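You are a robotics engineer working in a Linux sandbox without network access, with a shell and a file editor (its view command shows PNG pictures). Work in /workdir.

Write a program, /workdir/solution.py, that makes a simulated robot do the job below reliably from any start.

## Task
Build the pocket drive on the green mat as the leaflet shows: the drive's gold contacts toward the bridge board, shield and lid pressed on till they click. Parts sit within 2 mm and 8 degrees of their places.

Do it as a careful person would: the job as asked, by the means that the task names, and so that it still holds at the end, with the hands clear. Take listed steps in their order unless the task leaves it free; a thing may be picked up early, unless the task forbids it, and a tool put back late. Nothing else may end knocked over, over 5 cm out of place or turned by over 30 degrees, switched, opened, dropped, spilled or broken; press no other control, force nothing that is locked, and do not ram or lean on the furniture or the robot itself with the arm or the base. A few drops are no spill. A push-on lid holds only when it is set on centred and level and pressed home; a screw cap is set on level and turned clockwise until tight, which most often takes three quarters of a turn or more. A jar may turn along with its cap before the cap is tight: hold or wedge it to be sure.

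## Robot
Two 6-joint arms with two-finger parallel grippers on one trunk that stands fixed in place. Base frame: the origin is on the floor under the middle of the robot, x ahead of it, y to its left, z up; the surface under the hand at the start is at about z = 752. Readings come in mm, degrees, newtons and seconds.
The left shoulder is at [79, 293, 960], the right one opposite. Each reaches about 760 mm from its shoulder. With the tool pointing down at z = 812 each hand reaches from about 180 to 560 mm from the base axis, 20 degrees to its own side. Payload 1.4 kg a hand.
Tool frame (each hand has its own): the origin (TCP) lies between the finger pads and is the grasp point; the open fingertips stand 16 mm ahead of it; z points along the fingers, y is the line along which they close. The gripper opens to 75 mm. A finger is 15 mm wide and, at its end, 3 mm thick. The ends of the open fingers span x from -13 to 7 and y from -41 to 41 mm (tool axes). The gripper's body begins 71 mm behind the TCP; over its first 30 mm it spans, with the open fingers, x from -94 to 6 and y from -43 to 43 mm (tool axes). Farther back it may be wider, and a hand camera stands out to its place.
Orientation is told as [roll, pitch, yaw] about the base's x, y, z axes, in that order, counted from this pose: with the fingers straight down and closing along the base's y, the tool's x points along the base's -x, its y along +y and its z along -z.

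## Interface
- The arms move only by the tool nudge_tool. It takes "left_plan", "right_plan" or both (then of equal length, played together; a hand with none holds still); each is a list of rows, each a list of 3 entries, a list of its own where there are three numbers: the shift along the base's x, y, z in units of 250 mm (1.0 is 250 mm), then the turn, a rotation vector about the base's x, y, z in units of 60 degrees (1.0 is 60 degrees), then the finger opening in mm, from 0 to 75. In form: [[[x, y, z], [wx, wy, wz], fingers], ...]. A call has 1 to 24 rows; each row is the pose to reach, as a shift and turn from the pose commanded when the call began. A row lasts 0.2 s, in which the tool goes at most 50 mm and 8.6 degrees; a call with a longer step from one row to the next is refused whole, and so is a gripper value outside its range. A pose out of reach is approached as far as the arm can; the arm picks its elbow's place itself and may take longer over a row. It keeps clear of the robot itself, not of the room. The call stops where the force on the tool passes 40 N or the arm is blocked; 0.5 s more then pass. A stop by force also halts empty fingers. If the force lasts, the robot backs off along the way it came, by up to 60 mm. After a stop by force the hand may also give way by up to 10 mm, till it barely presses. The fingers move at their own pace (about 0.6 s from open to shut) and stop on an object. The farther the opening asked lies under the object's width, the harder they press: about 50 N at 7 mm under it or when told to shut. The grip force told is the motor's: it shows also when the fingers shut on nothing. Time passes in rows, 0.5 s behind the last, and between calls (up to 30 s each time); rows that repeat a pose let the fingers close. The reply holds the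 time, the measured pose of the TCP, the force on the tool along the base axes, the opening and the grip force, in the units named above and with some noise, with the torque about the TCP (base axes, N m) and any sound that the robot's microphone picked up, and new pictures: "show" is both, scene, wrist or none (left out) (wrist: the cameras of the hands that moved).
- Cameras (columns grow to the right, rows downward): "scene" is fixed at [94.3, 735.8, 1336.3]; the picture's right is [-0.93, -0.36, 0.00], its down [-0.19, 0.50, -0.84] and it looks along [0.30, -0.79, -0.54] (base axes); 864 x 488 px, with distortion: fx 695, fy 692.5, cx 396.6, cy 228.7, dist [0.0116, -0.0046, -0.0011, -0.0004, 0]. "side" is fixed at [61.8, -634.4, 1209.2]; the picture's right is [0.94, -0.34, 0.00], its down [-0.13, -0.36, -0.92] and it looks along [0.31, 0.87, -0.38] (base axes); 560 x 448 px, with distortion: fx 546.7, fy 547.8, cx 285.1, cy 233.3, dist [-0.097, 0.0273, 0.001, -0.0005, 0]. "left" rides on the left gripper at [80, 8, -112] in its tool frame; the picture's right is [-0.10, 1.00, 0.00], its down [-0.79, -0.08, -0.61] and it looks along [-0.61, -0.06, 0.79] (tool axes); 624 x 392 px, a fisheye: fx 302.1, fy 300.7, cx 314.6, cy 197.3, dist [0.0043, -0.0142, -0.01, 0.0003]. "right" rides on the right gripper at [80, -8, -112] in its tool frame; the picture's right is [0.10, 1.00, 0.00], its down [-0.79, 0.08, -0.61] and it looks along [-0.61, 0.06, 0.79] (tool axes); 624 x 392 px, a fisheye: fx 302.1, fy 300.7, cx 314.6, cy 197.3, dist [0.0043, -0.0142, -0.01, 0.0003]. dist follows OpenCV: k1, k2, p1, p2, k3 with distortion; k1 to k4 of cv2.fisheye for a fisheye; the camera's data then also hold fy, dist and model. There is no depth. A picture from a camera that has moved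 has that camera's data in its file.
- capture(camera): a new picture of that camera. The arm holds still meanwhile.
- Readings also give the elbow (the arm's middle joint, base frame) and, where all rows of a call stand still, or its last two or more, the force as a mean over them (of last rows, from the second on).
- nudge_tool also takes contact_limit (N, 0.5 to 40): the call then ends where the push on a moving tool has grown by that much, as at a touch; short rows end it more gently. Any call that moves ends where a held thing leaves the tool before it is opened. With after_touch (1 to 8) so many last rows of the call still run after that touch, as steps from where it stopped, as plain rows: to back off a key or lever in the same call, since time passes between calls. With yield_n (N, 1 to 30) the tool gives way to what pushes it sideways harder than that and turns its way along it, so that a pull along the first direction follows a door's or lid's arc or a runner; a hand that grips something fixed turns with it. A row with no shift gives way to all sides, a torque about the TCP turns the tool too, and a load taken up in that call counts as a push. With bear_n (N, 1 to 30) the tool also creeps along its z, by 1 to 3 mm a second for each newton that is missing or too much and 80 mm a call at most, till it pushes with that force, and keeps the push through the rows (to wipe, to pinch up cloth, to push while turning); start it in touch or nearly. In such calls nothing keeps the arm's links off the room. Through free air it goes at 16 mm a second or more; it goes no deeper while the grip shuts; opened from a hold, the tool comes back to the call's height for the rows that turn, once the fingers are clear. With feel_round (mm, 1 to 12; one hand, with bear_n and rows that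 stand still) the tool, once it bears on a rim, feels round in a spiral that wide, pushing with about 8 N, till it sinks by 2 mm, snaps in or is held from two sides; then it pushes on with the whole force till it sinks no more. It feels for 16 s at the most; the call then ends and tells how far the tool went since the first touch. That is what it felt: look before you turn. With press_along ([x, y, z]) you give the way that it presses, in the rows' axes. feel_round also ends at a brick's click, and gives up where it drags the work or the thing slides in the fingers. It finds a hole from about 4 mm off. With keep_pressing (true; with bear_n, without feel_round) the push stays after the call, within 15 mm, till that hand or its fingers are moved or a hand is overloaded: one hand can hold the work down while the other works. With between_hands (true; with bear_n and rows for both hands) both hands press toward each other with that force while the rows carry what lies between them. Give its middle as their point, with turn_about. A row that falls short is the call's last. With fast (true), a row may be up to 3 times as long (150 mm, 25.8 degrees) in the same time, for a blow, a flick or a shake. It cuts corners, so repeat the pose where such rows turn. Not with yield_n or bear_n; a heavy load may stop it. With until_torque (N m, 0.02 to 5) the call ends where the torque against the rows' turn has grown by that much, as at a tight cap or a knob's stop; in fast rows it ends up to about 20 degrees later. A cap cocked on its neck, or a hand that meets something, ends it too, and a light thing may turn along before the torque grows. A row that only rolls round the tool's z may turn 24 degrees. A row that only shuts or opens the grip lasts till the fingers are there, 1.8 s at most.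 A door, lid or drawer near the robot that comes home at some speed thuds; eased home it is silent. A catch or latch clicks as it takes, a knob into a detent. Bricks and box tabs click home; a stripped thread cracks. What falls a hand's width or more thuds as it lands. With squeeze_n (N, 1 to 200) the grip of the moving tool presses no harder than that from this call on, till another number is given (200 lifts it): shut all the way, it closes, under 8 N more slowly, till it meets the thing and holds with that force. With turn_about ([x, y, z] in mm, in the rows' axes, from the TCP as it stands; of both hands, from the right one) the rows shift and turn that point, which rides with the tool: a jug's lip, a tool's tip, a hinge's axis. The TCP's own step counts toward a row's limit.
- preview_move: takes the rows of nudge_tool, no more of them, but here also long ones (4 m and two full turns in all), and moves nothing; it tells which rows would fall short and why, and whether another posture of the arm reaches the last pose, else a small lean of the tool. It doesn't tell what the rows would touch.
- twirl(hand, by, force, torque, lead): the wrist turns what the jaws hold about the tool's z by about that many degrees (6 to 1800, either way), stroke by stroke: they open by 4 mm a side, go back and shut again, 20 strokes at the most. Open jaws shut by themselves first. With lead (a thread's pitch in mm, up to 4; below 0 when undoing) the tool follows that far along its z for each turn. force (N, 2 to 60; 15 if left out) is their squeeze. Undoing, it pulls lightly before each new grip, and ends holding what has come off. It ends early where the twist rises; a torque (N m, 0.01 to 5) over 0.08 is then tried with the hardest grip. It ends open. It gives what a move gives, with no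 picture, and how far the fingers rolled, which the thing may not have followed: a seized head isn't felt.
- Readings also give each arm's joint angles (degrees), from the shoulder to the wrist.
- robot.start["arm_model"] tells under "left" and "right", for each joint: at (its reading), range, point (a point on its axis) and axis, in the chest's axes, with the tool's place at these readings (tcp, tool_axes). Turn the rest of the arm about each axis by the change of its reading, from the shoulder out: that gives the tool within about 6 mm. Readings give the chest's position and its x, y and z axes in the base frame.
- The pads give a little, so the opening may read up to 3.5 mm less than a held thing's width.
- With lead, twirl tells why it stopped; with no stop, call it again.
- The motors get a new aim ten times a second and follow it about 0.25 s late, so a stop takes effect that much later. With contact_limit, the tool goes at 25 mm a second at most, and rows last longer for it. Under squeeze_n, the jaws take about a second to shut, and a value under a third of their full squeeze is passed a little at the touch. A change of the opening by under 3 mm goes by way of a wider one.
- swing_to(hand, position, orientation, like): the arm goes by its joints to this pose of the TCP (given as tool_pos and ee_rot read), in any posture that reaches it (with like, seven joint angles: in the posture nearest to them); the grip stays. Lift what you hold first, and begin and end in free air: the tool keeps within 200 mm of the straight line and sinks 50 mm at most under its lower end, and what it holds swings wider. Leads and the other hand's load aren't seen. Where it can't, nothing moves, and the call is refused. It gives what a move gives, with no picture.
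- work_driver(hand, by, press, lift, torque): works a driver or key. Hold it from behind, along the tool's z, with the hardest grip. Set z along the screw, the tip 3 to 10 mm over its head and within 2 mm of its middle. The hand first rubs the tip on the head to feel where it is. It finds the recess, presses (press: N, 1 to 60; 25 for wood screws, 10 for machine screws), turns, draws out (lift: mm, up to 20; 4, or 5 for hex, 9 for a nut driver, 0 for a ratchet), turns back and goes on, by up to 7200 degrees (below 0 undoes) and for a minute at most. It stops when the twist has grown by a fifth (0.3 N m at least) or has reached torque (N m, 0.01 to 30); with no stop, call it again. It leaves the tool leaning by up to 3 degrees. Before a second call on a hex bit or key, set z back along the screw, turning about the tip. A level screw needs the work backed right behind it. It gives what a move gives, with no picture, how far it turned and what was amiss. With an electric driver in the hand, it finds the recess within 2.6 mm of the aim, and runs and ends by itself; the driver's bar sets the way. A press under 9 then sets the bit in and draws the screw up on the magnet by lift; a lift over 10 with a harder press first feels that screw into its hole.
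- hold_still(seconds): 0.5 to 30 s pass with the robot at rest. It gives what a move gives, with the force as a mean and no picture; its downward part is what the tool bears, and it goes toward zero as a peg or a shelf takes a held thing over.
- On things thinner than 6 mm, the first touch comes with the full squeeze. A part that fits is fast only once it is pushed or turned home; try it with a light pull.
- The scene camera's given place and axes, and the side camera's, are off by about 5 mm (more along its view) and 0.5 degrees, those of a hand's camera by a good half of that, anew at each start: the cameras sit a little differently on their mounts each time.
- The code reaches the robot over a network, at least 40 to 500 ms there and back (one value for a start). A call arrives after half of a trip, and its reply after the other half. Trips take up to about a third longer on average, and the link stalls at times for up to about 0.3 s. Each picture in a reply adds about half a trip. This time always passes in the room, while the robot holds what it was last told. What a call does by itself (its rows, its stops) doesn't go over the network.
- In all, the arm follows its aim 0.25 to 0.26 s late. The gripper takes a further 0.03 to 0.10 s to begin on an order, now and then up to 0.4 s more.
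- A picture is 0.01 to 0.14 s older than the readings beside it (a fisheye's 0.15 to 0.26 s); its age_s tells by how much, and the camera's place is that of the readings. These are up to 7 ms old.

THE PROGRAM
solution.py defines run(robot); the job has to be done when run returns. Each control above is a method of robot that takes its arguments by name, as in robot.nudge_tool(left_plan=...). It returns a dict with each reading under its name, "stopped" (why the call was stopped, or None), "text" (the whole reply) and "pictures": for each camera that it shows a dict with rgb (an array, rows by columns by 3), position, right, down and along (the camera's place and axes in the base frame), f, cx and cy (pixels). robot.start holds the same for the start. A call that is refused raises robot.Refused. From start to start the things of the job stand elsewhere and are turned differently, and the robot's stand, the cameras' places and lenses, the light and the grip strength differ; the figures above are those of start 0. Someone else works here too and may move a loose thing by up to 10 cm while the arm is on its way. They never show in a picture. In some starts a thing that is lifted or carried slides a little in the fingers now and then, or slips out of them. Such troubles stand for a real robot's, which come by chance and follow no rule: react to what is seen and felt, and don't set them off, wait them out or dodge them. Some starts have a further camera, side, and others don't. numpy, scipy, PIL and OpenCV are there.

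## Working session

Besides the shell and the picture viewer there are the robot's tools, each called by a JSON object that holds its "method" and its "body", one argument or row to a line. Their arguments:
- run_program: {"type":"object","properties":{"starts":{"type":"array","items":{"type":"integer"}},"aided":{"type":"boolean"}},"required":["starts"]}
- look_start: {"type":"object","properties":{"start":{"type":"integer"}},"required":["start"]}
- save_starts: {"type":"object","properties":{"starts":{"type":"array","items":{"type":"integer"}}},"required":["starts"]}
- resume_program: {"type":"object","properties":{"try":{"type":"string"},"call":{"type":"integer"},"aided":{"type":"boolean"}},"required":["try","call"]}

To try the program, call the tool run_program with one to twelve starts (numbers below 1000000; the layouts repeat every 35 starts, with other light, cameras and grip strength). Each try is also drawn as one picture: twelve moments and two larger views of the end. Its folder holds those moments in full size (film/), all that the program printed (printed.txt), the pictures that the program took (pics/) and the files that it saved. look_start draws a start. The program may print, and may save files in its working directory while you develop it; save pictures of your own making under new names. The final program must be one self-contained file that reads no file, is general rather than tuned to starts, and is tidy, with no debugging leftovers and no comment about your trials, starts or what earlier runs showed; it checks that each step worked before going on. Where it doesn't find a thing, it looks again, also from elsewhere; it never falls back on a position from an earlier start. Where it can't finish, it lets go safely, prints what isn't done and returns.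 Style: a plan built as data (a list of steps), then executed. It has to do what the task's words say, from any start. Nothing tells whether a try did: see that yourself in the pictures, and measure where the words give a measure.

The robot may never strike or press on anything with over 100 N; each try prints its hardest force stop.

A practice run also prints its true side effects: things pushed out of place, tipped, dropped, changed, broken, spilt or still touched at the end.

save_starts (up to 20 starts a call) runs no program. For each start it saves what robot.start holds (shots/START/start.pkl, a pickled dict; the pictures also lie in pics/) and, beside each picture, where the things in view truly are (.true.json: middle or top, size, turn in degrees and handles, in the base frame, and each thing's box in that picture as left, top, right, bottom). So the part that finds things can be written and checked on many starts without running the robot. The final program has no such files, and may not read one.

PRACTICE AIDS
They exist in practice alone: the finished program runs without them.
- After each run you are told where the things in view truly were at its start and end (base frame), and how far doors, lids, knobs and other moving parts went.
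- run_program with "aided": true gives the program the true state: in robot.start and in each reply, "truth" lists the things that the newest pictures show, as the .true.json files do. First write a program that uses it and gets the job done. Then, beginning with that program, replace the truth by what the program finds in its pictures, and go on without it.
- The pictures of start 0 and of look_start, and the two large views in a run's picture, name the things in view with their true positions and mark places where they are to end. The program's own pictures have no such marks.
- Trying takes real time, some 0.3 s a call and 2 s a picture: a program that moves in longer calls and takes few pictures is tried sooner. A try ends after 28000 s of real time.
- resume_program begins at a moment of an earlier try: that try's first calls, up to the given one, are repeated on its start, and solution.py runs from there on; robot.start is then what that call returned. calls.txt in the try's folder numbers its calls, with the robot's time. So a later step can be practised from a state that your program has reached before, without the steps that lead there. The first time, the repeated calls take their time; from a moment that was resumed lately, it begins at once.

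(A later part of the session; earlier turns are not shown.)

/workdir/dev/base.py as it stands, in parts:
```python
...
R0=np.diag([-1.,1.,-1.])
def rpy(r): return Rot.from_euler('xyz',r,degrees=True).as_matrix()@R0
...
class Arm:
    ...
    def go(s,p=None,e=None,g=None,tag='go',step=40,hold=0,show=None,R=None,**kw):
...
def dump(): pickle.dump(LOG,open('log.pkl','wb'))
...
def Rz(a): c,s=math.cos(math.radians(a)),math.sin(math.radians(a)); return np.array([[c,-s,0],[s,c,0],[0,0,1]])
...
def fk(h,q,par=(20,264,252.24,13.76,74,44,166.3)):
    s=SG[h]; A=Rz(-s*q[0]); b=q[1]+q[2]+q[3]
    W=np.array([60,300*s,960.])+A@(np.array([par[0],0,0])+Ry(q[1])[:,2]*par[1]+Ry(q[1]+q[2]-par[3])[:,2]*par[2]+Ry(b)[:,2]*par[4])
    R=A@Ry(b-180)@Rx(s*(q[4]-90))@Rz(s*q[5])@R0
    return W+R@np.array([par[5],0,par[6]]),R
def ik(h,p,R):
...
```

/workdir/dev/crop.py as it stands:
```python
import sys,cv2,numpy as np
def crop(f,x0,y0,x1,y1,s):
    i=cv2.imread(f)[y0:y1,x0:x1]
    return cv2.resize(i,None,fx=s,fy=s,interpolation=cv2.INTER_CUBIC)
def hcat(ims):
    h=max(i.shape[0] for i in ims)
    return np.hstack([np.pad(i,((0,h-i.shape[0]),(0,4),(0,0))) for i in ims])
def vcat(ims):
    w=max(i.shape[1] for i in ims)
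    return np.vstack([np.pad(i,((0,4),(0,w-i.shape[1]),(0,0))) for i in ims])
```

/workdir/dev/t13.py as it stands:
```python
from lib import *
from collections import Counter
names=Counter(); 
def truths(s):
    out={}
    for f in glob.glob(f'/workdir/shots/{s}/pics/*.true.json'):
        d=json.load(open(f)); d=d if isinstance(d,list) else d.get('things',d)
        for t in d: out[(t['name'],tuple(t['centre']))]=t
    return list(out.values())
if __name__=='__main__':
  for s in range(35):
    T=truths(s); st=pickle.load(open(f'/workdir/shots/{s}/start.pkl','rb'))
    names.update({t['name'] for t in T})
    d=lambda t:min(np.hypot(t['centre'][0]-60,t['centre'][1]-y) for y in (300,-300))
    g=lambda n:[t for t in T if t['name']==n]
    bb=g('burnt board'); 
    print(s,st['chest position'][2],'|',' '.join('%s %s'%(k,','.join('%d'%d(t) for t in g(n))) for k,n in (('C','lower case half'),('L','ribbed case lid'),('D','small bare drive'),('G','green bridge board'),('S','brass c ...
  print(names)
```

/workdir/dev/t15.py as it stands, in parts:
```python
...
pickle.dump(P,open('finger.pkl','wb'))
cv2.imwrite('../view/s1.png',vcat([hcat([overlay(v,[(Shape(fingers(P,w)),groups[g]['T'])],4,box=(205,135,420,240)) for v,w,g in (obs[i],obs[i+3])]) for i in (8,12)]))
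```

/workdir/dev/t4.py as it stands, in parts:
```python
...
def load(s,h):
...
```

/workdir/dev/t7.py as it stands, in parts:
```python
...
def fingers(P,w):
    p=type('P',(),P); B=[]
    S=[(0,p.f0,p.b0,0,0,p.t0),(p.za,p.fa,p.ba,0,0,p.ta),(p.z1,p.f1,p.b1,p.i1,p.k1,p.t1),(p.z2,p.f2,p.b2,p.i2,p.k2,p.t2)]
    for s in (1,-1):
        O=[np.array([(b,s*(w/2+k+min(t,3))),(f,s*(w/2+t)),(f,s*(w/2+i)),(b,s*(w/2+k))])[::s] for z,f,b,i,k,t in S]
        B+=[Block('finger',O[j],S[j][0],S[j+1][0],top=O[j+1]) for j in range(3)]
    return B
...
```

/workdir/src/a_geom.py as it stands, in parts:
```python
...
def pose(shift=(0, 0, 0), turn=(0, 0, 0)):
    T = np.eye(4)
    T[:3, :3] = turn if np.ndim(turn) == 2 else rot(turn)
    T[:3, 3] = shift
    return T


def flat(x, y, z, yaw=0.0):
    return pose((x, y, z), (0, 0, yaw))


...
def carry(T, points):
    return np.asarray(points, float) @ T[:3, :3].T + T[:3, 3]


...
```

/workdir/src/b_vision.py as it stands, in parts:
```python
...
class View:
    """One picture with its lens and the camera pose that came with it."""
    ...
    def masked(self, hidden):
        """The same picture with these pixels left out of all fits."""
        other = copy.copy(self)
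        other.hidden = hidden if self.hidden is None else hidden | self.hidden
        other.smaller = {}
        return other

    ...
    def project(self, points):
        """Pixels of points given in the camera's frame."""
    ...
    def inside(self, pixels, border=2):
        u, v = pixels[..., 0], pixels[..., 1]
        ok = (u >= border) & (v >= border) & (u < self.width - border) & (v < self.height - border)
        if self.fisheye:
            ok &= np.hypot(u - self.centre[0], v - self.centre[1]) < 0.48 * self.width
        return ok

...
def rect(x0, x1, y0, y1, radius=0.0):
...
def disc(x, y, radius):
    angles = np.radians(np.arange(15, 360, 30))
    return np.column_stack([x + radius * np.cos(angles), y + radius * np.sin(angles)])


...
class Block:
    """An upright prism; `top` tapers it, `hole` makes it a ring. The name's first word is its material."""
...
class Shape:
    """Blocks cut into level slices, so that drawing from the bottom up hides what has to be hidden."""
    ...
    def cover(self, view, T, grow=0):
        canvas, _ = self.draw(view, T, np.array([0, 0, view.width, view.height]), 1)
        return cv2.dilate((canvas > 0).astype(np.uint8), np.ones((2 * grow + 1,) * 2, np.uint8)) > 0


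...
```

{"method": "run_program", "body": {
  "starts": [0,7],
  "aided": true
}}

```text
start 0: the program ran to its end; ended at 221 s after 115 calls; force stops 0; side effects: none; picture: runs/009_start0/film.png
truly, at the start (base frame, mm): lower case half middle [381.0, -3.0, 758.0], turned -84.0 degrees; blue corner bumper middle [455.0, 75.0, 758.0], turned 170.0 degrees; blue corner bumper middle [414.0, 108.0, 758.0], turned 45.0 degrees; blue corner bumper middle [375.0, 150.0, 758.0], turned -99.0 degrees; blue corner bumper middle [292.0, -11.0, 758.0], turned -88.0 degrees; green bridge board middle [270.0, 246.0, 770.0], turned -91.0 degrees; small bare drive middle [340.0, 245.0, 770.0], turned -91.0 degrees; brass chip shield middle [220.0, 248.0, 769.0], turned -91.0 degrees; ribbed case lid middle [472.0, -73.0, 758.0], turned -83.0 degrees; parts board middle [290.0, 247.0, 761.0], turned -91.0 degrees; donor board middle [265.0, -235.0, 770.0], turned -90.0 degrees; board rest middle [265.0, -235.0, 759.0], turned -90.0 degrees; burnt board middle [450.0, -230.0, 756.0], turned -90.0 degrees; head stack middle [275.0, 423.0, 773.0], turned -90.0 degrees; brass thumb screw middle [240.0, -380.0, 773.0], turned -90.0 degrees; screw rest middle [240.0, -380.0, 759.0], turned -90.0 degrees
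truly, at the end (base frame, mm): lower case half middle [340.0, 63.0, 758.0], turned -82.0 degrees; blue corner bumper middle [455.0, 75.0, 758.0], turned 170.0 degrees; blue corner bumper middle [414.0, 108.0, 758.0], turned 45.0 degrees; blue corner bumper middle [375.0, 150.0, 758.0], turned -99.0 degrees; blue corner bumper middle [292.0, -11.0, 758.0], turned -88.0 degrees; green bridge board middle [270.0, 246.0, 770.0], turned -91.0 degrees; small bare drive middle [340.0, 245.0, 770.0], turned -91.0 degrees; brass chip shield middle [220.0, 248.0, 769.0], turned -91.0 degrees; ribbed case lid middle [472.0, -73.0, 758.0], turned -83.0 degrees; head stack middle [275.0, 423.0, 773.0], turned -90.0 degrees; blue magnet yoke middle [275.0, 486.0, 769.0], turned -90.0 degrees; parts board middle [275.0, 470.0, 764.0], turned -90.0 degrees; burnt board middle [450.0, -230.0, 756.0], turned -90.0 degrees; silver magnet yoke middle [275.0, 528.0, 771.0], turned -90.0 degrees; parts board middle [290.0, 247.0, 761.0], turned -91.0 degrees; clear service cover middle [445.0, 470.0, 773.0], turned -90.0 degrees

start 7: the program ran to its end; ended at 260 s after 115 calls; force stops 0; side effects: none; picture: runs/009_start7/film.png
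truly, at the start (base frame, mm): lower case half middle [472.0, -128.0, 758.0], turned 99.0 degrees; blue corner bumper middle [447.0, 24.0, 758.0], turned -99.0 degrees; blue corner bumper middle [209.0, 173.0, 758.0], turned 138.0 degrees; blue corner bumper middle [266.0, 103.0, 758.0], turned 68.0 degrees; blue corner bumper middle [404.0, 79.0, 758.0], turned 19.0 degrees; green bridge board middle [365.0, 184.0, 770.0], turned -89.0 degrees; small bare drive middle [435.0, 186.0, 770.0], turned -89.0 degrees; brass chip shield middle [315.0, 183.0, 769.0], turned -89.0 degrees; ribbed case lid middle [342.0, -86.0, 758.0], turned 47.0 degrees; donor board middle [265.0, -285.0, 770.0], turned -90.0 degrees; board rest middle [265.0, -285.0, 759.0], turned -90.0 degrees; parts board middle [385.0, 185.0, 761.0], turned -89.0 degrees; burnt board middle [450.0, -280.0, 756.0], turned -90.0 degrees; head stack middle [275.0, 373.0, 773.0], turned -90.0 degrees; brass thumb screw middle [240.0, -430.0, 773.0], turned -90.0 degrees; screw rest middle [240.0, -430.0, 759.0], turned -90.0 degrees
truly, at the end (base frame, mm): lower case half middle [472.0, -128.0, 758.0], turned 99.0 degrees; blue corner bumper middle [447.0, 24.0, 758.0], turned -99.0 degrees; blue corner bumper middle [209.0, 173.0, 758.0], turned 138.0 degrees; blue corner bumper middle [266.0, 103.0, 758.0], turned 68.0 degrees; blue corner bumper middle [404.0, 79.0, 758.0], turned 19.0 degrees; green bridge board middle [365.0, 184.0, 770.0], turned -89.0 degrees; small bare drive middle [435.0, 186.0, 770.0], turned -89.0 degrees; brass chip shield middle [315.0, 183.0, 769.0], turned -89.0 degrees; ribbed case lid middle [342.0, -86.0, 758.0], turned 47.0 degrees; head stack middle [275.0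, 373.0, 773.0], turned -90.0 degrees; blue magnet yoke middle [275.0, 436.0, 769.0], turned -90.0 degrees; parts board middle [275.0, 420.0, 764.0], turned -90.0 degrees; parts board middle [385.0, 185.0, 761.0], turned -89.0 degrees; silver magnet yoke middle [275.0, 478.0, 771.0], turned -90.0 degrees; clear service cover middle [445.0, 420.0, 773.0], turned -90.0 degrees; burnt board middle [450.0, -280.0, 756.0], turned -90.0 degrees
```

```bash
cd /workdir && cat runs/009_start0/out.txt runs/009_start7/out.txt /tmp/f.txt
```

```text
left plain    mean [-0.03  0.14  1.73 -0.14  0.04 -0.07] sd [0.52 0.4  0.52 0.05 0.03 0.19] [ 1. -1. -1.  1.  1.  1.]
left w1.2 n3  mean [-0.66 -0.14  1.57  0.11 -0.25  0.2 ] sd [0.34 0.67 0.69 0.14 0.07 0.11] [ 1. -1. -1.  1.  1.  1.]
left w1.2 n8  mean [-0.64  0.44  1.89  0.09 -0.29  0.26] sd [0.32 0.28 0.32 0.12 0.07 0.11] [ 1. -1. -1.  1.  1.  1.]
left w2.5 n4  mean [-0.44  0.18  1.8   0.03 -0.23  0.33] sd [0.39 0.28 0.33 0.11 0.11 0.18] [ 1. -1. -1.  1.  1.  1.]
left w0.7 n3  mean [-0.77 -0.17  1.87  0.01 -0.41  0.26] sd [0.56 0.54 0.36 0.14 0.1  0.09] [ 1. -1. -1.  1.  1.  1.]
left plain    mean [-0.52 -0.01  1.03  0.17  0.2  -0.03] sd [0.42 0.2  0.42 0.03 0.04 0.17] [ 1. -1. -1.  1.  1.  1.]
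left w1.2 n3  mean [-0.59  0.09  0.44  0.29 -0.15  0.29] sd [0.52 0.51 0.47 0.15 0.11 0.08] [ 1. -1. -1.  1.  1.  1.]
left w1.2 n8  mean [-0.43  0.33  1.03  0.23 -0.1   0.29] sd [0.31 0.17 0.31 0.15 0.09 0.19] [ 1. -1. -1.  1.  1.  1.]
left w2.5 n4  mean [ 0.22 -0.05  0.63  0.25 -0.19  0.31] sd [0.45 0.35 0.55 0.13 0.14 0.14] [ 1. -1. -1.  1.  1.  1.]
left w0.7 n3  mean [ 0.11  0.07  0.94  0.27 -0.12  0.23] sd [0.53 0.5  0.51 0.11 0.08 0.12] [ 1. -1. -1.  1.  1.  1.]
right plain    mean [ 0.03 -0.01  2.    0.04 -0.09 -0.03] sd [0.57 0.45 0.37 0.05 0.04 0.2 ] [ 1. -1. -1.  1.  1.  1.]
right w1.2 n3  mean [-0.77 -0.63  1.9  -0.18 -0.2  -0.22] sd [0.62 0.28 0.77 0.13 0.16 0.08] [ 1. -1. -1.  1.  1.  1.]
right w1.2 n8  mean [-0.04 -0.3   2.2  -0.15 -0.35 -0.25] sd [0.39 0.34 0.42 0.13 0.12 0.16] [ 1. -1. -1.  1.  1.  1.]
right w2.5 n4  mean [-0.11 -0.36  1.66 -0.25 -0.23 -0.25] sd [0.33 0.65 0.74 0.07 0.16 0.09] [ 1. -1. -1.  1.  1.  1.]
right w0.7 n3  mean [ 0.02  0.01  1.33 -0.24 -0.2  -0.17] sd [0.45 0.32 0.4  0.1  0.09 0.08] [ 1. -1. -1.  1.  1.  1.]
left plain    mean [-0.47  0.08  1.94 -0.12 -0.12 -0.02] sd [0.78 0.26 0.35 0.03 0.06 0.23] [ 1. -1. -1.  1.  1.  1.]
left w1.2 n3  mean [-0.62  0.18  1.47  0.13 -0.22  0.26] sd [0.7  0.54 0.49 0.06 0.09 0.1 ] [ 1. -1. -1.  1.  1.  1.]
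left w1.2 n8  mean [-0.5   0.29  2.    0.08 -0.25  0.34] sd [0.34 0.52 0.27 0.12 0.15 0.11] [ 1. -1. -1.  1.  1.  1.]
left w2.5 n4  mean [-0.72  0.52  1.91  0.21 -0.16  0.3 ] sd [0.83 0.73 0.58 0.08 0.06 0.12] [ 1. -1. -1.  1.  1.  1.]
left w0.7 n3  mean [-0.8  -0.08  2.4  -0.06 -0.33  0.13] sd [0.52 0.62 0.48 0.05 0.08 0.09] [ 1. -1. -1.  1.  1.  1.]
left plain    mean [-0.76  0.02  0.77  0.06  0.08  0.17] sd [0.6  0.37 0.62 0.04 0.11 0.12] [ 1. -1. -1.  1.  1.  1.]
left w1.2 n3  mean [-0.23  0.29  0.86  0.24 -0.2   0.22] sd [0.8  0.44 0.55 0.13 0.12 0.09] [ 1. -1. -1.  1.  1.  1.]
left w1.2 n8  mean [-0.65  0.45  0.67  0.23 -0.15  0.16] sd [0.31 0.49 0.63 0.11 0.1  0.11] [ 1. -1. -1.  1.  1.  1.]
left w2.5 n4  mean [ 0.21  0.36  1.37  0.19 -0.09  0.4 ] sd [0.64 0.59 1.15 0.05 0.09 0.12] [ 1. -1. -1.  1.  1.  1.]
left w0.7 n3  mean [ 0.22 -0.09  1.07  0.22 -0.09  0.18] sd [0.67 0.43 0.82 0.14 0.12 0.11] [ 1. -1. -1.  1.  1.  1.]
right plain    mean [-0.73 -0.54  1.6   0.07  0.06 -0.2 ] sd [0.27 0.65 0.45 0.08 0.08 0.15] [ 1. -1. -1.  1.  1.  1.]
right w1.2 n3  mean [ 0.   -0.23  1.96 -0.05 -0.21 -0.27] sd [0.82 0.61 1.06 0.09 0.14 0.14] [ 1. -1. -1.  1.  1.  1.]
right w1.2 n8  mean [-0.07 -0.73  1.9  -0.13 -0.25 -0.27] sd [0.32 0.53 0.77 0.13 0.1  0.17] [ 1. -1. -1.  1.  1.  1.]
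right w2.5 n4  mean [ 0.51 -0.82  1.61 -0.16 -0.25 -0.36] sd [0.5  1.16 0.67 0.14 0.13 0.11] [ 1. -1. -1.  1.  1.  1.]
right w0.7 n3  mean [ 0.05 -0.89  2.44 -0.15 -0.16 -0.23] sd [0.62 0.85 0.48 0.06 0.07 0.09] [ 1. -1. -1.  1.  1.  1.]
0 misfit 0.376 step 0.98
7 misfit 0.261 step 0.25
t0=2.47±0.30 ta=2.70±0.02 z1=25.22±0.03 f1=-4.82±0.03 b1=26.92±0.07 t1=7.51±0.02 i1=0.60±0.03 f2=-5.12±0.04 b2=49.05±0.31 t2=20.73±0.04 k1=0.27±0.02 ba=6.75±0.06 i2=2.10±0.04
('006_start7', 'right') [-4.05 -3.54  2.23 -0.39  0.   -0.1 ] [-76.7   -5.29 125.6 ]
('006_start7', 'left') [-3.64 -3.49  2.61  0.1   0.   -0.14] [-77.11  10.26 125.75]
('006_start15', 'right') [-5.59  1.    0.25 -0.06  0.   -0.06] [-75.56  -9.39 127.58]
('006_start15', 'left') [-1.9   0.74  0.31  0.08 -0.   -0.19] [-78.55   5.99 127.79]
('006_start32', 'right') [-1.64  0.19  3.07 -0.51 -0.    0.03] [-78.48  -7.7  125.02]
('006_start32', 'left') [ 3.05  1.49  2.31 -0.28  0.   -0.16] [-84.01   6.83 125.99]
```

```bash
cd /workdir/dev && cat >> base.py <<'E'
def play(a,P,hold=0,**kw):
    rows=[[list((pp-a.p)/250),list(Rot.from_matrix(RR@a.R.T).as_rotvec(degrees=True)/60),a.g] for pp,RR in P]
    rep=a.r.nudge_tool(**{a.h+'_plan':rows+[rows[-1]]*hold},**kw); a.p,a.R=P[-1]; return rep
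E
cat > e6.py <<'E'
def run(robot):
    rng=np.random.default_rng(1)
    L=Arm(robot,'left'); R=Arm(robot,'right'); out=[]
    R.go([300,-380,965]); a=L
    a.go([340,20,900],[0,0,0]); rep=a.go([340,20,800],[0,0,-30],g=0,hold=2)
    pos=lambda r:np.array(r['left_tool_pos'])
    for j in (0,1,2,3,4):
        q=ik(a.h,a.p,a.R); J=(fk(a.h,q+np.eye(6)[j]*.01)[0]-a.p)/.01; p0=pos(rep); q0=q[j]; line=[]
        for d in [.1]*10+[-.1]*12+[-.3,.5,.5,-.5,-.5,.8,.8,-.8,-.8,1.2,-1.2,1.2,-1.2,2,-2,.5]:
            d*=-1 if j==1 else 1
            q[j]+=d; rep=play(a,[fk(a.h,q)]); e=pos(rep)-p0; m=e@J/(J@J)
            line.append('%.1f:%.2f'%(q[j]-q0,m)+('*' if np.linalg.norm(e-m*J)>.35 else '')); p0=p0+(e-m*J)
        out.append(f'joint {j} {np.linalg.norm(J):.1f} mm/deg '+' '.join(line))
    p=np.array([340,20,790.]); R0_=a.R; a.go(p)
    for k in range(30):
        p[2]-=1.5; rep=a.go(p,hold=1); out.append(f'{p[2]} {(pos(rep)-p).round(1)} {rep["left_force"]}')
        if pos(rep)[2]-p[2]>7: break
    z=pos(rep)[2]
    for over,h,n in ((3,8,1),(3,8,3),(3,8,8),(5,15,2),(5,15,6),(4,3,1)):
        E=[]
        for k in range(7):
            p=np.r_[np.array([340,20])+rng.uniform(-1.5,1.5,2),z]
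            a.go(np.r_[a.p[:2],z+h]); r0=a.go(p+[0,0,h])
            rep=play(a,[(p+[0,0,h-(h+over)*i/n],a.R) for i in range(1,n+1)])
            E.append(np.r_[pos(rep)-p,(pos(rep)-pos(r0))[:2],rep['left_force'][2]])
        E=np.array(E); out.append(f'{over,h,n} mean {E.mean(0).round(2)} sd {E.std(0).round(2)}')
    a.go([340,20,850])
    open('out.txt','w').write('\n'.join(out)+'\n')
E
cat base.py e6.py > ../solution.py
```

```text
(no output)
```

{"method": "run_program", "body": {
  "starts": [15],
  "aided": true
}}

```text
start 15: the program ran to its end; ended at 309 s after 340 calls; force stops 0; side effects: none; picture: runs/010_start15/film.png
truly, at the start (base frame, mm): lower case half middle [487.0, 14.0, 758.0], turned 104.0 degrees; blue corner bumper middle [270.0, 39.0, 758.0], turned -175.0 degrees; blue corner bumper middle [367.0, -133.0, 758.0], turned 95.0 degrees; blue corner bumper middle [307.0, 65.0, 758.0], turned -120.0 degrees; blue corner bumper middle [255.0, 85.0, 758.0], turned 145.0 degrees; green bridge board middle [415.0, 193.0, 770.0], turned -90.0 degrees; small bare drive middle [485.0, 193.0, 770.0], turned -90.0 degrees; brass chip shield middle [365.0, 193.0, 769.0], turned -90.0 degrees; ribbed case lid middle [310.0, -32.0, 758.0], turned -165.0 degrees; parts board middle [435.0, 193.0, 761.0], turned -90.0 degrees; head stack middle [325.0, 373.0, 773.0], turned -90.0 degrees; donor board middle [315.0, -285.0, 770.0], turned -90.0 degrees; board rest middle [315.0, -285.0, 759.0], turned -90.0 degrees; parts board middle [325.0, 420.0, 764.0], turned -90.0 degrees; blue magnet yoke middle [325.0, 436.0, 769.0], turned -90.0 degrees; burnt board middle [500.0, -280.0, 756.0], turned -90.0 degrees
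truly, at the end (base frame, mm): lower case half middle [487.0, 14.0, 758.0], turned 104.0 degrees; blue corner bumper middle [270.0, 39.0, 758.0], turned -175.0 degrees; blue corner bumper middle [367.0, -133.0, 758.0], turned 95.0 degrees; blue corner bumper middle [307.0, 65.0, 758.0], turned -120.0 degrees; blue corner bumper middle [255.0, 85.0, 758.0], turned 145.0 degrees; green bridge board middle [415.0, 193.0, 770.0], turned -90.0 degrees; small bare drive middle [485.0, 193.0, 770.0], turned -90.0 degrees; brass chip shield middle [365.0, 193.0, 769.0], turned -90.0 degrees; ribbed case lid middle [285.0, -79.0, 758.0], turned -160.0 degrees; brass thumb screw middle [290.0, -430.0, 773.0], turned -90.0 degrees; parts board middle [435.0, 193.0, 761.0], turned -90.0 degrees; screw rest middle [290.0, -430.0, 759.0], turned -90.0 degrees; donor board middle [315.0, -285.0, 770.0], turned -90.0 degrees; board rest middle [315.0, -285.0, 759.0], turned -90.0 degrees; burnt board middle [500.0, -280.0, 756.0], turned -90.0 degrees; scrap tray middle [340.0, -627.0, 763.0], turned -90.0 degrees
```

```bash
cd /workdir && cat runs/010_start15/out.txt
```

```text
joint 0 6.9 mm/deg 0.1:0.07* 0.2:0.27* 0.3:0.27 0.4:0.38 0.5:0.53 0.6:0.54 0.7:0.68 0.8:0.80 0.9:0.92* 1.0:1.06 0.9:0.99 0.8:0.92* 0.7:0.73* 0.6:0.78* 0.5:0.67* 0.4:0.49 0.3:0.49 0.2:0.39 0.1:0.20 0.0:0.08 -0.1:-0.01* -0.2:-0.03* -0.5:-0.37 0.0:-0.03* 0.5:0.49* 0.0:0.13* -0.5:-0.37 0.3:0.21 1.1:1.07 0.3:0.38* -0.5:-0.37* 0.7:0.75* -0.5:-0.39* 0.7:0.73* -0.5:-0.40* 1.5:1.53* -0.5:-0.39* 0.0:0.02*
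joint 1 7.1 mm/deg -0.1:-0.00 -0.2:-0.22* -0.3:-0.16* -0.4:-0.17 -0.5:-0.37 -0.6:-0.38 -0.7:-0.43* -0.8:-0.45 -0.9:-0.46 -1.0:-0.74* -0.9:-0.73* -0.8:-0.62* -0.7:-0.54* -0.6:-0.50 -0.5:-0.42* -0.4:-0.42 -0.3:-0.37 -0.2:-0.23 -0.1:-0.21 0.0:-0.03* 0.1:-0.00 0.2:0.20* 0.5:0.39* 0.0:0.35* -0.5:-0.26 0.0:0.06 0.5:0.45* -0.3:0.05* -1.1:-0.74* -0.3:-0.36* 0.5:0.34* -0.7:-0.40* 0.5:0.36* -0.7:-0.27* 0.5:0.45* -1.5:-1.13* 0.5:0.31* 0.0:0.10*
joint 2 6.8 mm/deg 0.1:0.16 0.2:0.26 0.3:0.51* 0.4:0.62* 0.5:0.40* 0.6:0.56 0.7:0.78* 0.8:0.83 0.9:0.86 1.0:0.94* 0.9:0.94 0.8:0.96 0.7:0.73* 0.6:0.59* 0.5:0.55 0.4:0.35* 0.3:0.30 0.2:0.29 0.1:0.06* 0.0:-0.07* -0.1:-0.08 -0.2:0.16* -0.5:-0.45* 0.0:0.31* 0.5:0.90* 0.0:-0.04* -0.5:-0.26* 0.3:0.30* 1.1:1.11* 0.3:0.47* -0.5:-0.37 0.7:0.57* -0.5:-0.44 0.7:0.94* -0.5:-0.40* 1.5:1.35* -0.5:-0.52* 0.0:-0.06
joint 3 4.3 mm/deg 0.1:0.01 0.2:0.40* 0.3:0.40 0.4:0.68* 0.5:0.75 0.6:0.74 0.7:0.73 0.8:1.01* 0.9:1.22 1.0:1.27 0.9:1.11* 0.8:1.09 0.7:0.75* 0.6:0.72* 0.5:0.75 0.4:0.61* 0.3:0.60 0.2:0.58* 0.1:0.04* 0.0:0.36* -0.1:0.34 -0.2:-0.24* -0.5:-0.29* 0.0:-0.02* 0.5:0.45* 0.0:-0.05* -0.5:-0.16* 0.3:0.31* 1.1:1.06* 0.3:0.56* -0.5:-0.26* 0.7:0.83* -0.5:-0.44* 0.7:0.83* -0.5:-0.30* 1.5:1.61* -0.5:-0.20* 0.0:0.33*
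joint 4 2.9 mm/deg 0.1:0.06* 0.2:0.03 0.3:0.09* 0.4:0.12 0.5:0.41 0.6:0.43 0.7:0.52* 0.8:0.53* 0.9:0.77 1.0:1.04* 0.9:0.87 0.8:0.87 0.7:0.62 0.6:0.62 0.5:0.65* 0.4:0.65 0.3:0.28* 0.2:0.36* 0.1:0.36 0.0:0.17 -0.1:0.05* -0.2:0.05 -0.5:-0.12 0.0:-0.04 0.5:0.42* 0.0:-0.04* -0.5:-0.60 0.3:0.11* 1.1:0.84* 0.3:0.41* -0.5:-0.26* 0.7:0.66* -0.5:-0.28* 0.7:0.58* -0.5:-0.30* 1.5:1.16* -0.5:-0.42 0.0:-0.02*
788.5 [-0.6 -0.4  1.1] [-0.3, 0.8, 0.4]
787.0 [-0.1  0.1  1.3] [-0.7, -0.1, 1.3]
785.5 [-0.2 -0.6  1.4] [-0.7, 0.2, 1.0]
784.0 [-0.1 -0.3  0.9] [-0.8, 2.4, -0.3]
782.5 [-0.1 -0.3  1.2] [-1.0, -0.2, 1.0]
781.0 [-0.1 -0.4  1.1] [0.4, -0.3, 0.8]
779.5 [-0.4 -1.   1.3] [-0.1, 0.2, 1.4]
778.0 [ 0.2 -0.4  1.4] [-1.5, -0.2, 0.9]
776.5 [-0.1 -0.1  1.4] [0.0, -0.6, 0.2]
775.0 [-0.3 -0.2  1. ] [-0.8, -0.1, 1.6]
773.5 [-0.3 -0.3  1. ] [-0.1, 0.7, 0.3]
772.0 [-0.4 -0.6  1.2] [0.5, 0.2, 0.5]
770.5 [-0.5 -0.2  0.4] [-1.2, 0.6, -0.1]
769.0 [-0.3 -0.1  1.6] [-1.1, 0.7, 2.3]
767.5 [-0.5 -0.5  3. ] [2.1, -1.8, 6.0]
766.0 [-0.2 -0.2  4.1] [-2.0, 1.4, 7.5]
764.5 [-0.2  0.3  5.2] [1.9, -1.9, 11.9]
763.0 [-0.2  0.4  6.4] [0.2, 0.1, 11.0]
761.5 [-0.6  0.1  7.7] [-0.7, 0.7, 14.8]
(3, 8, 1) mean [ 0.1  -0.57  0.97  0.14 -0.41  7.71] sd [0.23 0.23 0.15 0.32 0.32 0.69]
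(3, 8, 3) mean [-0.13 -0.06  0.94  0.34 -0.27  7.07] sd [0.4  0.23 0.05 0.34 0.48 0.41]
(3, 8, 8) mean [-0.37 -0.18  1.   -0.14 -0.24  7.3 ] sd [0.33 0.39 0.11 0.65 0.43 0.99]
(5, 15, 2) mean [ 0.05 -0.15  0.56  0.4  -0.26 11.11] sd [0.22 0.24 0.15 0.35 0.46 0.9 ]
(5, 15, 6) mean [-0.27 -0.49  0.51  0.41 -0.47  9.84] sd [0.42 0.26 0.11 0.33 0.41 0.92]
(4, 3, 1) mean [ 0.23 -0.72  0.66 -0.03 -0.2   8.89] sd [0.32 0.39 0.14 0.17 0.33 1.18]
```

```bash
cd /workdir
cat > src/c_parts.py <<'E'


# ---------------------------------------------------------------- the parts (origin: middle of the foot, +x: board end)

TABLE = 752.0
ON_REST = TABLE + 14.0
FLOOR = 1.3
POCKETS = [flat(24.0, 23.0, FLOOR, 0), flat(-46.0, 23.0, FLOOR, 90),
           flat(-46.0, -23.0, FLOOR, 180), flat(24.0, -23.0, FLOOR, 270)]


def decal(name, outline, height):
    return Block(name, outline, height + 0.01, height + 0.01)


def case_blocks():
    outline = rect(-55, 55, -32, 32, 3.2)
    blocks = [Block("grey floor", outline, 0, FLOOR),
              Block("grey rim", outline, FLOOR, 4.9, hole=rect(-53.2, 53.2, -30.2, 30.2, 1.4))]
    for s in (1, -1):
        fences = [rect(x0, x1, s * 15.0, s * 15.8) for x0, x1 in ((-53.2, -38.0), (16.0, 32.0))]
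        fences += [rect(x, x + 0.8, s * 15.8, s * 30.2) for x in (-38.8, 16.0, 31.2)]
        blocks += [Block("grey fence", fence, FLOOR, 3.2) for fence in fences]
        blocks += [Block("grey boss", disc(42.35, s * 19.5, 2.7), FLOOR, 3.2),
                   Block("grey pin", disc(42.35, s * 19.5, 1.25), 3.2, 7.3),
                   Block("grey post", disc(50.7, s * 27.7, 2.15), FLOOR, 10.5, top=disc(50.7, s * 27.7, 1.5))]
    return blocks


def finger_blocks(opening, body=False):
    """Both fingers in the hand's frame: origin between their ends, z up along them, x away from the camera."""
    levels = [(0, -5.3, 4.8, 0, 2.3), (1, -5.9, 6.7, 0, 2.7), (25.2, -4.8, 26.9, 0.6, 7.5), (58, -5.1, 49, 2.1, 20.7)]
    levels += [(87, -6, 70, 0, 36)] * body
    blocks = []
    for s in (1, -1):
        cuts = [np.array([(back, inner / 2 + min(outer, 3)), (front, outer), (front, inner), (back, inner / 2)])
                for _, front, back, inner, outer in levels]
        cuts = [((cut + (0, opening / 2)) * (1, s))[::s] for cut in cuts]
        blocks += [Block("finger", cuts[i], levels[i][0], levels[i + 1][0], top=cuts[i + 1])
                   for i in range(len(cuts) - 1)]
    return blocks + [Block("finger body", rect(-8, 110, -75, 75), 84, 87)] * body


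@dataclass(eq=False)
class Kind:
    """A sort of part.

    `half` is half its length and width, and its height. `marks` are the (colour, weight, x0, x1, y0, y1) that give it
    away from above, at height `face`. `grips` are hand poses in its frame, with the width between the fingers.
    """
    name: str
    shape: Shape
    half: tuple
    face: float
    marks: list
    grips: list
    period: float = 360.0

    @property
    def big(self):
        return self.half[0] > 30

    @property
    def radius(self):
        return math.hypot(*self.half[:2])


def border(colour, weight, x, y, gap=3, width=4):
    """Marks on a frame round a part."""
    return [(colour, weight / 4, *box) for s in (1, -1) for box in (
        (-x, x, s * (y + gap), s * (y + gap + width)), (s * (x + gap), s * (x + gap + width), -y, y))]


def across(height, width):
    return [(flat(0, 0, height, yaw), width) for yaw in (0, 180)]


CASE = Kind("case", Shape(case_blocks()), (55, 32, 12), 4,
            [("pale", 1.0, -52, 52, -29, 29), *border("pale", -1.0, 55, 32), ("blue", -1.0, -52, 52, -29, 29)],
            across(0.7, 64))
BOARD = Kind("bridge board", Shape([
    Block("green plate", rect(-9, 9, -23, 23), 0, 2.0),
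    decal("hole left", disc(0, 19.5, 1.95), 2.0), decal("hole right", disc(0, -19.5, 1.95), 2.0),
    Block("steel socket", rect(-2.45, 10.25, -13.9, -1.75), 2.0, 8.9),
    Block("black chip", rect(-5.8, 5.5, 2.7, 13.6), 2.0, 4.0),
    Block("cream strip", rect(-9.15, -7.05, -13.1, 12.95), 2.0, 3.4)]), (10, 23, 8.9), 4,
    [("green", 0.2, -8, 8, 16, 22), ("green", 0.2, -8, 8, -22, -17), ("pale", 0.4, 0, 8, -12, -4),
     ("dark", 0.2, -3, 3, 5, 11), ("pale", 0.2, -9, -7, -12, 12), *border("pale", -0.6, 10, 23, 4)],
    [(flat(3.9, -7.8, 4.3, yaw), 12.7 if yaw % 180 else 12.15) for yaw in (0, 90, 180, 270)])
SHIELD = Kind("chip shield", Shape([Block("brass can", rect(-7.1, 7.1, -7.1, 7.1, 1.4), 0, 5.9)]), (7.1, 7.1, 5.9), 5,
              [("warm", 1.0, -5, 5, -5, 5), *border("warm", -3.0, 7, 7, 6)],
              [(flat(0, 0, 1.8, yaw), 14.2) for yaw in (0, 90, 180, 270)], period=90.0)
BUMPER = Kind("bumper", Shape([
    Block("rubber floor", rect(-6.5, 6.5, -6.5, 6.5), 0, 2.65),
    Block("rubber wall", np.array([(6.5, 6.5), (-6.5, 6.5), (-6.5, 4.45), (4.45, 4.45), (4.45, -6.5), (6.5, -6.5)]),
          2.65, 11.65)]), (6.5, 6.5, 11.65), 5,
    [("blue", 1.0, -4, 4, -4, 4), *border("blue", -3.0, 7, 7, 9)],
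    [(flat(0 if yaw % 180 else 3.0, 3.0 if yaw % 180 else 0, 5.6, yaw), 13.0) for yaw in (0, 90, 180, 270)])
DRIVE = Kind("drive", Shape([
    Block("steel body", rect(-39, 39, -26.85, 26.85, 1.6), 0, 7.6),
    decal("paper label", rect(-35.4, 17.9, -24, 24), 7.6), decal("blue band", rect(17.9, 27.1, -24, 24), 7.6),
    decal("gold contacts", rect(33.8, 38.9, -18.75, 18.75), 7.6)]), (39, 27, 7.6), 7.6,
    [("pale", 0.5, -33, 15, -22, 22), ("blue", 0.5, 20, 25, -22, 22), ("warm", 0.25, 35, 38, -17, 17),
     ("blue", -1.0, -33, 15, -22, 22), *border("pale", -0.3, 39, 27)],
    across(2.8, 54))
LID = Kind("lid", Shape([
    Block("dark shell", rect(-55, 55, -31.8, 31.8, 2.8), 0, 11.8, top=rect(-54.7, 54.7, -31.5, 31.5, 2.8)),
    decal("orange stripe", rect(41.75, 50.85, -28, 28), 11.8)]), (55, 32, 11.8), 11.8,
    [("dark", 0.5, -52, 38, -29, 29), ("warm", 0.6, 44, 49, -26, 26), ("warm", -1.0, -52, 38, -29, 29),
     *border("dark", -0.2, 55, 32, 8)],
    across(4.0, 64))

TINTS = {"rubber": "blue", "blue": "blue", "brass": "warm", "orange": "warm", "green": "green"}


def colour_maps(rgb, gain):
    """How far each pixel belongs to each colour, from 0 to 1. `gain` brings the mat to its usual colour."""
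    r, g, b = np.moveaxis(rgb.astype(np.float32) * gain, -1, 0)
    burnt = np.clip((rgb.min(-1) - 190.0) / 40, 0, 1)

    def ramp(value, low, high):
        return np.clip((value - low) / (high - low), 0, 1)

    maps = {"green": ramp((g - np.maximum(r, b)) / (g + 8), 0.08, 0.18) * (1 - burnt),
            "blue": ramp((b - g) / (b + 8), 0.10, 0.20) * ramp((b - r) / (b + 8), 0.25, 0.4),
            "warm": ramp((r - b) / (r + 15), 0.28, 0.45) * ramp(r / (g + 1), 0.9, 1.0)}
    neutral = np.clip(1 - sum(maps.values()), 0, 1)
    light = ramp((r + g + b) / 3, 75, 110)
    return {**maps, "pale": neutral * light, "dark": neutral * (1 - light)}


def mat_gain(rgb):
    """Channel gains that undo a camera's exposure and colour cast, judged by the mat; None if little of it shows."""
    pixels = rgb[::4, ::4].reshape(-1, 3).astype(np.float32)
    r, g, b = pixels.T
    mat = pixels[(g > 1.22 * r) & (g > 1.08 * b) & (g > 35)]
    return np.array([70, 122, 88], np.float32) / np.median(mat, 0) if len(mat) > 0.04 * len(pixels) else None


class Plot:
    """A grid over the table."""

    def __init__(self, x0, x1, y0, y1, step):
        self.step, self.corner = step, np.array([x0, y0], float)
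        self.xy = np.dstack(np.meshgrid(np.arange(x0, x1, step), np.arange(y0, y1, step), indexing="ij")).astype(float)

    def paint(self, view, camera, height, gain, slant=65):
        """Colour maps of a picture laid onto the grid at that height, and which cells the picture shows."""
        points = np.dstack([self.xy, np.full(self.xy.shape[:2], height)])
        local = carry(inv(camera), points)
        pixels = view.project(local).astype(np.float32)
        shown = view.inside(pixels, 4) & (local[..., 2] > 0)
        shown &= camera[2, 3] - height > math.cos(math.radians(slant)) * norm(local, axis=-1)
        if view.hidden is not None:
            shown &= cv2.remap(view.hidden.astype(np.uint8), pixels, None, cv2.INTER_NEAREST) == 0
        maps = colour_maps(cv2.remap(view.rgb, pixels, None, cv2.INTER_LINEAR), gain)
        return {name: (values * shown).astype(np.float32) for name, values in maps.items()}, shown

    def search(self, maps, kind, count):
        """The likeliest (score, x, y, yaw) of a kind of part."""
        margin = int(80 / self.step)
        padded = {name: np.pad(cv2.blur(values, (2, 2)) if kind.big else values, margin) for name, values in maps.items()}
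        rows, columns = self.xy.shape[:2]
        best, best_yaw = np.full((rows, columns), -9.0, np.float32), np.zeros((rows, columns))
        spots = []
        for colour, weight, x0, x1, y0, y1 in kind.marks:
            pitch = 13 if kind.big else 4
            xs, ys = (np.linspace(a, b, int(abs(b - a) / pitch + 1.6)) if abs(b - a) > 0.4 * pitch else [(a + b) / 2]
                      for a, b in ((x0, x1), (y0, y1)))
            spots += [(colour, weight / (len(xs) * len(ys)), x, y) for x in xs for y in ys]
        for yaw in np.arange(0, {CASE: 180, BUMPER: 1, SHIELD: 1}.get(kind, 360), 7.5 if kind.big else 15):
            score = np.zeros((rows, columns), np.float32)
            cells = np.round(carry(flat(0, 0, 0, yaw), [(x, y, 0) for _, _, x, y in spots]) / self.step).astype(int)
            for (colour, weight, _, _), (i, j, _) in zip(spots, cells + margin):
                score += np.float32(weight) * padded[colour][i:i + rows, j:j + columns]
            best_yaw[score > best] = yaw
            best = np.maximum(best, score)
        found, best = [], cv2.GaussianBlur(best, (0, 0), 0.6 if kind.big else 1.0)
        for _ in range(count):
            cell = np.unravel_index(best.argmax(), best.shape)
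            found.append((float(best[cell]), *self.xy[cell], best_yaw[cell]))
            best[norm(self.xy - self.xy[cell], axis=-1) < max(14, 0.6 * kind.radius)] = -9
        return found


BENCH = Plot(130, 770, -400, 440, 2.0)
E
cd dev && cat > t16.py <<'E'
from t13 import *
NAMES={'lower case half':(CASE,TABLE),'ribbed case lid':(LID,TABLE),'small bare drive':(DRIVE,ON_REST),'green bridge board':(BOARD,ON_REST),'brass chip shield':(SHIELD,ON_REST),'blue corner bumper':(BUMPER,TABLE)}
if __name__=='__main__':
  res={n:[] for n in NAMES}
  for s in range(int(sys.argv[1]),35,2):
    T=truths(s); st=pickle.load(open(f'/workdir/shots/{s}/start.pkl','rb'))
    for c in ('scene','side','left','right'):
        v=View(st['pictures'][c]); g=mat_gain(v.rgb)
        if g is None: print(s,c,'no gain'); continue
        if c in('left','right'): v=v.masked(Shape(finger_blocks(75,True)).cover(v,inv(v.told)@pose(st[c+'_tool_pos'])@flat(0,0,-16),6))
        for n,(k,z) in NAMES.items():
            t0=time.time(); maps,shown=BENCH.paint(v,v.told,z+k.face,g,72); F=BENCH.search(maps,k,6 if k is BUMPER else 2)
            ts=[t for t in T if t['name']==n]
            for sc,x,y,yaw in F:
                d=min([np.hypot(t['centre'][0]-x,t['centre'][1]-y) for t in ts]+[999]); res[n].append((c,sc,d,s,x,y))
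  for n,r in res.items():
    for cs in (('scene','side'),('left','right')):
        tp=[x[1] for x in r if x[0] in cs and x[2]<40]; fp=sorted([(round(x[1],2),x[3],x[0][:2],int(x[4]),int(x[5])) for x in r if x[0] in cs and x[2]>=60])[::-1]
        print(n,cs[0],len(tp),np.percentile(tp,[5,15,30,50,90]),fp[:4],fp[len(fp)//10][0])
E
time python t16.py 0
```

```text
lower case half scene 35 [0.74 0.79 0.83 0.84 0.91] [(0.75, 10, 'si', 284, -346), (0.75, 6, 'si', 714, 406), (0.72, 24, 'sc', 718, 408), (0.71, 22, 'si', 714, 324)] 0.71
lower case half left 24 [0.58 0.73 0.79 0.84 0.94] [(0.75, 10, 'ri', 288, -344), (0.74, 8, 'le', 336, -344), (0.71, 8, 'ri', 342, -348), (0.7, 10, 'le', 652, -48)] 0.69
ribbed case lid scene 30 [0.89 0.92 0.95 0.96 1.02] [(0.99, 8, 'si', 184, -18), (0.97, 12, 'sc', 188, 202), (0.96, 4, 'sc', 242, 202), (0.96, 4, 'sc', 188, 140)] 0.95
ribbed case lid left 30 [0.73 0.82 0.89 0.93 0.99] [(0.96, 0, 'ri', 680, -52), (0.95, 0, 'le', 696, 164), (0.83, 30, 'le', 724, 102), (0.8, 22, 'le', 280, 106)] 0.8
small bare drive scene 14 [0.68 0.72 0.77 0.82 0.9 ] [(0.92, 8, 'sc', 734, 414), (0.9, 8, 'sc', 734, 274), (0.88, 22, 'si', 674, 352), (0.88, 18, 'si', 666, 410)] 0.87
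small bare drive left 14 [0.68 0.71 0.75 0.81 0.88] [(0.91, 32, 'le', 566, 410), (0.88, 22, 'ri', 646, 414), (0.88, 16, 'le', 626, 414), (0.88, 2, 'le', 578, 410)] 0.86
green bridge board scene 43 [0.75 0.77 0.79 0.81 0.87] [(0.82, 26, 'si', 232, -4), (0.82, 4, 'si', 292, -180), (0.81, 32, 'sc', 210, -78), (0.81, 14, 'sc', 196, 332)] 0.81
green bridge board left 31 [0.75 0.76 0.8  0.83 0.89] [(0.81, 14, 'ri', 206, -30), (0.79, 18, 'ri', 242, -70), (0.79, 12, 'le', 282, -6), (0.79, 12, 'le', 282, -38)] 0.79
brass chip shield scene 29 [0.47 0.51 0.57 0.61 0.85] [(0.79, 32, 'sc', 710, 122), (0.78, 28, 'sc', 698, -34), (0.78, 26, 'sc', 368, -138), (0.77, 10, 'sc', 762, -36)] 0.75
brass chip shield left 30 [0.55 0.69 0.77 0.79 0.9 ] [(0.81, 2, 'ri', 708, 44), (0.8, 34, 'ri', 658, -4), (0.76, 2, 'le', 758, 154), (0.75, 34, 'ri', 380, -396)] 0.75
blue corner bumper scene 152 [0.43 0.59 0.76 0.86 0.95] [(0.7, 6, 'si', 412, -264), (0.69, 0, 'si', 310, -210), (0.63, 30, 'si', 304, -252), (0.61, 28, 'si', 358, -358)] 0.6
blue corner bumper left 117 [0.68 0.81 0.83 0.87 0.93] [(0.82, 34, 'le', 540, 430), (0.72, 4, 'ri', 394, 402), (0.65, 32, 'ri', 362, -292), (0.65, 30, 'ri', 310, -248)] 0.6
real	3m29.359s
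user	3m24.334s
sys	0m1.023s
```

```bash
cd /workdir/dev && cat > e7.py <<'E'
def run(robot):
    rng=np.random.default_rng(1)
    L=Arm(robot,'left'); R=Arm(robot,'right'); out=[]
    R.go([300,-400,965]); a=L; a.go([340,150,850],[0,0,0])
    while len(out)<450:
        p=np.array([rng.uniform(150,400),rng.uniform(-150,380),rng.choice([772,772,810,900])]); yaw=rng.uniform(-170,130); pitch=rng.choice([0,0,-25,15])
        Rr=Rz(yaw)@rpy([0,pitch,0]); q=ik('left',p,Rr)
        if margin('left',p,Rr)<1 or (p[0]>300 and p[1]>100): continue
        q0=ik('left',a.p,a.R); P=[fk('left',q0+(q-q0)*t) for t in (.5,1)]
        r=robot.preview_move(left_plan=[[list((pp-a.p)/250),list(Rot.from_matrix(RR@a.R.T).as_rotvec(degrees=True)/60),75] for pp,RR in P])
        out.append((p,Rr,q,r['text']))
    pickle.dump(out,open('prev.pkl','wb'))
E
cat base.py e7.py > ../solution.py
```

```text
(no output)
```

{"method": "run_program", "body": {
  "starts": [0],
  "aided": true
}}

```text
start 0: the program ran to its end; ended at 52 s after 452 calls; force stops 0; side effects: none; picture: runs/011_start0/film.png
truly, at the start (base frame, mm): lower case half middle [381.0, -3.0, 758.0], turned -84.0 degrees; blue corner bumper middle [455.0, 75.0, 758.0], turned 170.0 degrees; blue corner bumper middle [414.0, 108.0, 758.0], turned 45.0 degrees; blue corner bumper middle [375.0, 150.0, 758.0], turned -99.0 degrees; blue corner bumper middle [292.0, -11.0, 758.0], turned -88.0 degrees; green bridge board middle [270.0, 246.0, 770.0], turned -91.0 degrees; small bare drive middle [340.0, 245.0, 770.0], turned -91.0 degrees; brass chip shield middle [220.0, 248.0, 769.0], turned -91.0 degrees; ribbed case lid middle [472.0, -73.0, 758.0], turned -83.0 degrees; parts board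 middle [290.0, 247.0, 761.0], turned -91.0 degrees; donor board middle [265.0, -235.0, 770.0], turned -90.0 degrees; board rest middle [265.0, -235.0, 759.0], turned -90.0 degrees; burnt board middle [450.0, -230.0, 756.0], turned -90.0 degrees; head stack middle [275.0, 423.0, 773.0], turned -90.0 degrees; brass thumb screw middle [240.0, -380.0, 773.0], turned -90.0 degrees; screw rest middle [240.0, -380.0, 759.0], turned -90.0 degrees
truly, at the end (base frame, mm): lower case half middle [381.0, -3.0, 758.0], turned -84.0 degrees; blue corner bumper middle [455.0, 75.0, 758.0], turned 170.0 degrees; blue corner bumper middle [414.0, 108.0, 758.0], turned 45.0 degrees; blue corner bumper middle [375.0, 150.0, 758.0], turned -99.0 degrees; blue corner bumper middle [292.0, -11.0, 758.0], turned -88.0 degrees; green bridge board middle [270.0, 246.0, 770.0], turned -91.0 degrees; small bare drive middle [340.0, 245.0, 770.0], turned -91.0 degrees; brass chip shield middle [220.0, 248.0, 769.0], turned -91.0 degrees; ribbed case lid middle [472.0, -73.0, 758.0], turned -83.0 degrees; parts board middle [290.0, 247.0, 761.0], turned -91.0 degrees; brass thumb screw middle [240.0, -380.0, 773.0], turned -90.0 degrees; screw rest middle [240.0, -380.0, 759.0], turned -90.0 degrees; donor board middle [265.0, -235.0, 770.0], turned -90.0 degrees; board rest middle [265.0, -235.0, 759.0], turned -90.0 degrees; scrap tray middle [290.0, -577.0, 763.0], turned -90.0 degrees; head stack middle [275.0, 423.0, 773.0], turned -90.0 degrees
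```

```bash
cd /workdir/dev && cat > t17.py <<'E'
from lib import *
import re
from base import rpy,R0
from collections import Counter
O=pickle.load(open('../runs/011_start0/prev.pkl','rb'))
for k,n in Counter(re.sub(r'-?[\d.]+','#',o[3])[:330] for o in O).most_common(6): print(n,k)
im=np.full((700,1500,3),255,np.uint8)
for p,R,q,t in O:
    G=pose(p,R)@pose((0,0,16),R0); ok='every row' in t
    for i,l in enumerate(([0,0,0],[44,0,182],[-80,8,128])):
        x=carry(G,l); cv2.circle(im,(int(i*500+x[0]),int(450-x[1])),3,(0,180,0) if ok else (0,0,255),-1)
for i in range(3):
    for x in range(0,500,100): cv2.line(im,(i*500+x,0),(i*500+x,700),(200,200,200))
for y in range(-200,500,100): cv2.line(im,(0,450-y),(1500,450-y),(200,200,200) if y else (0,0,0))
cv2.imwrite('../view/s1.png',im)
E
python t17.py
```

```text
307 every row is in reach
86 left hand would fall short: row # (row #: the arm would meet the robot's body; short by # mm and # degrees; no clear posture reaches the last pose from here)
57 left hand would fall short: row # (row #: the arm would meet the robot's body; short by # mm and # degrees; no clear posture reaches the last pose from here; it does with the tool turned by [#, #, #] degrees about the base axes)
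```

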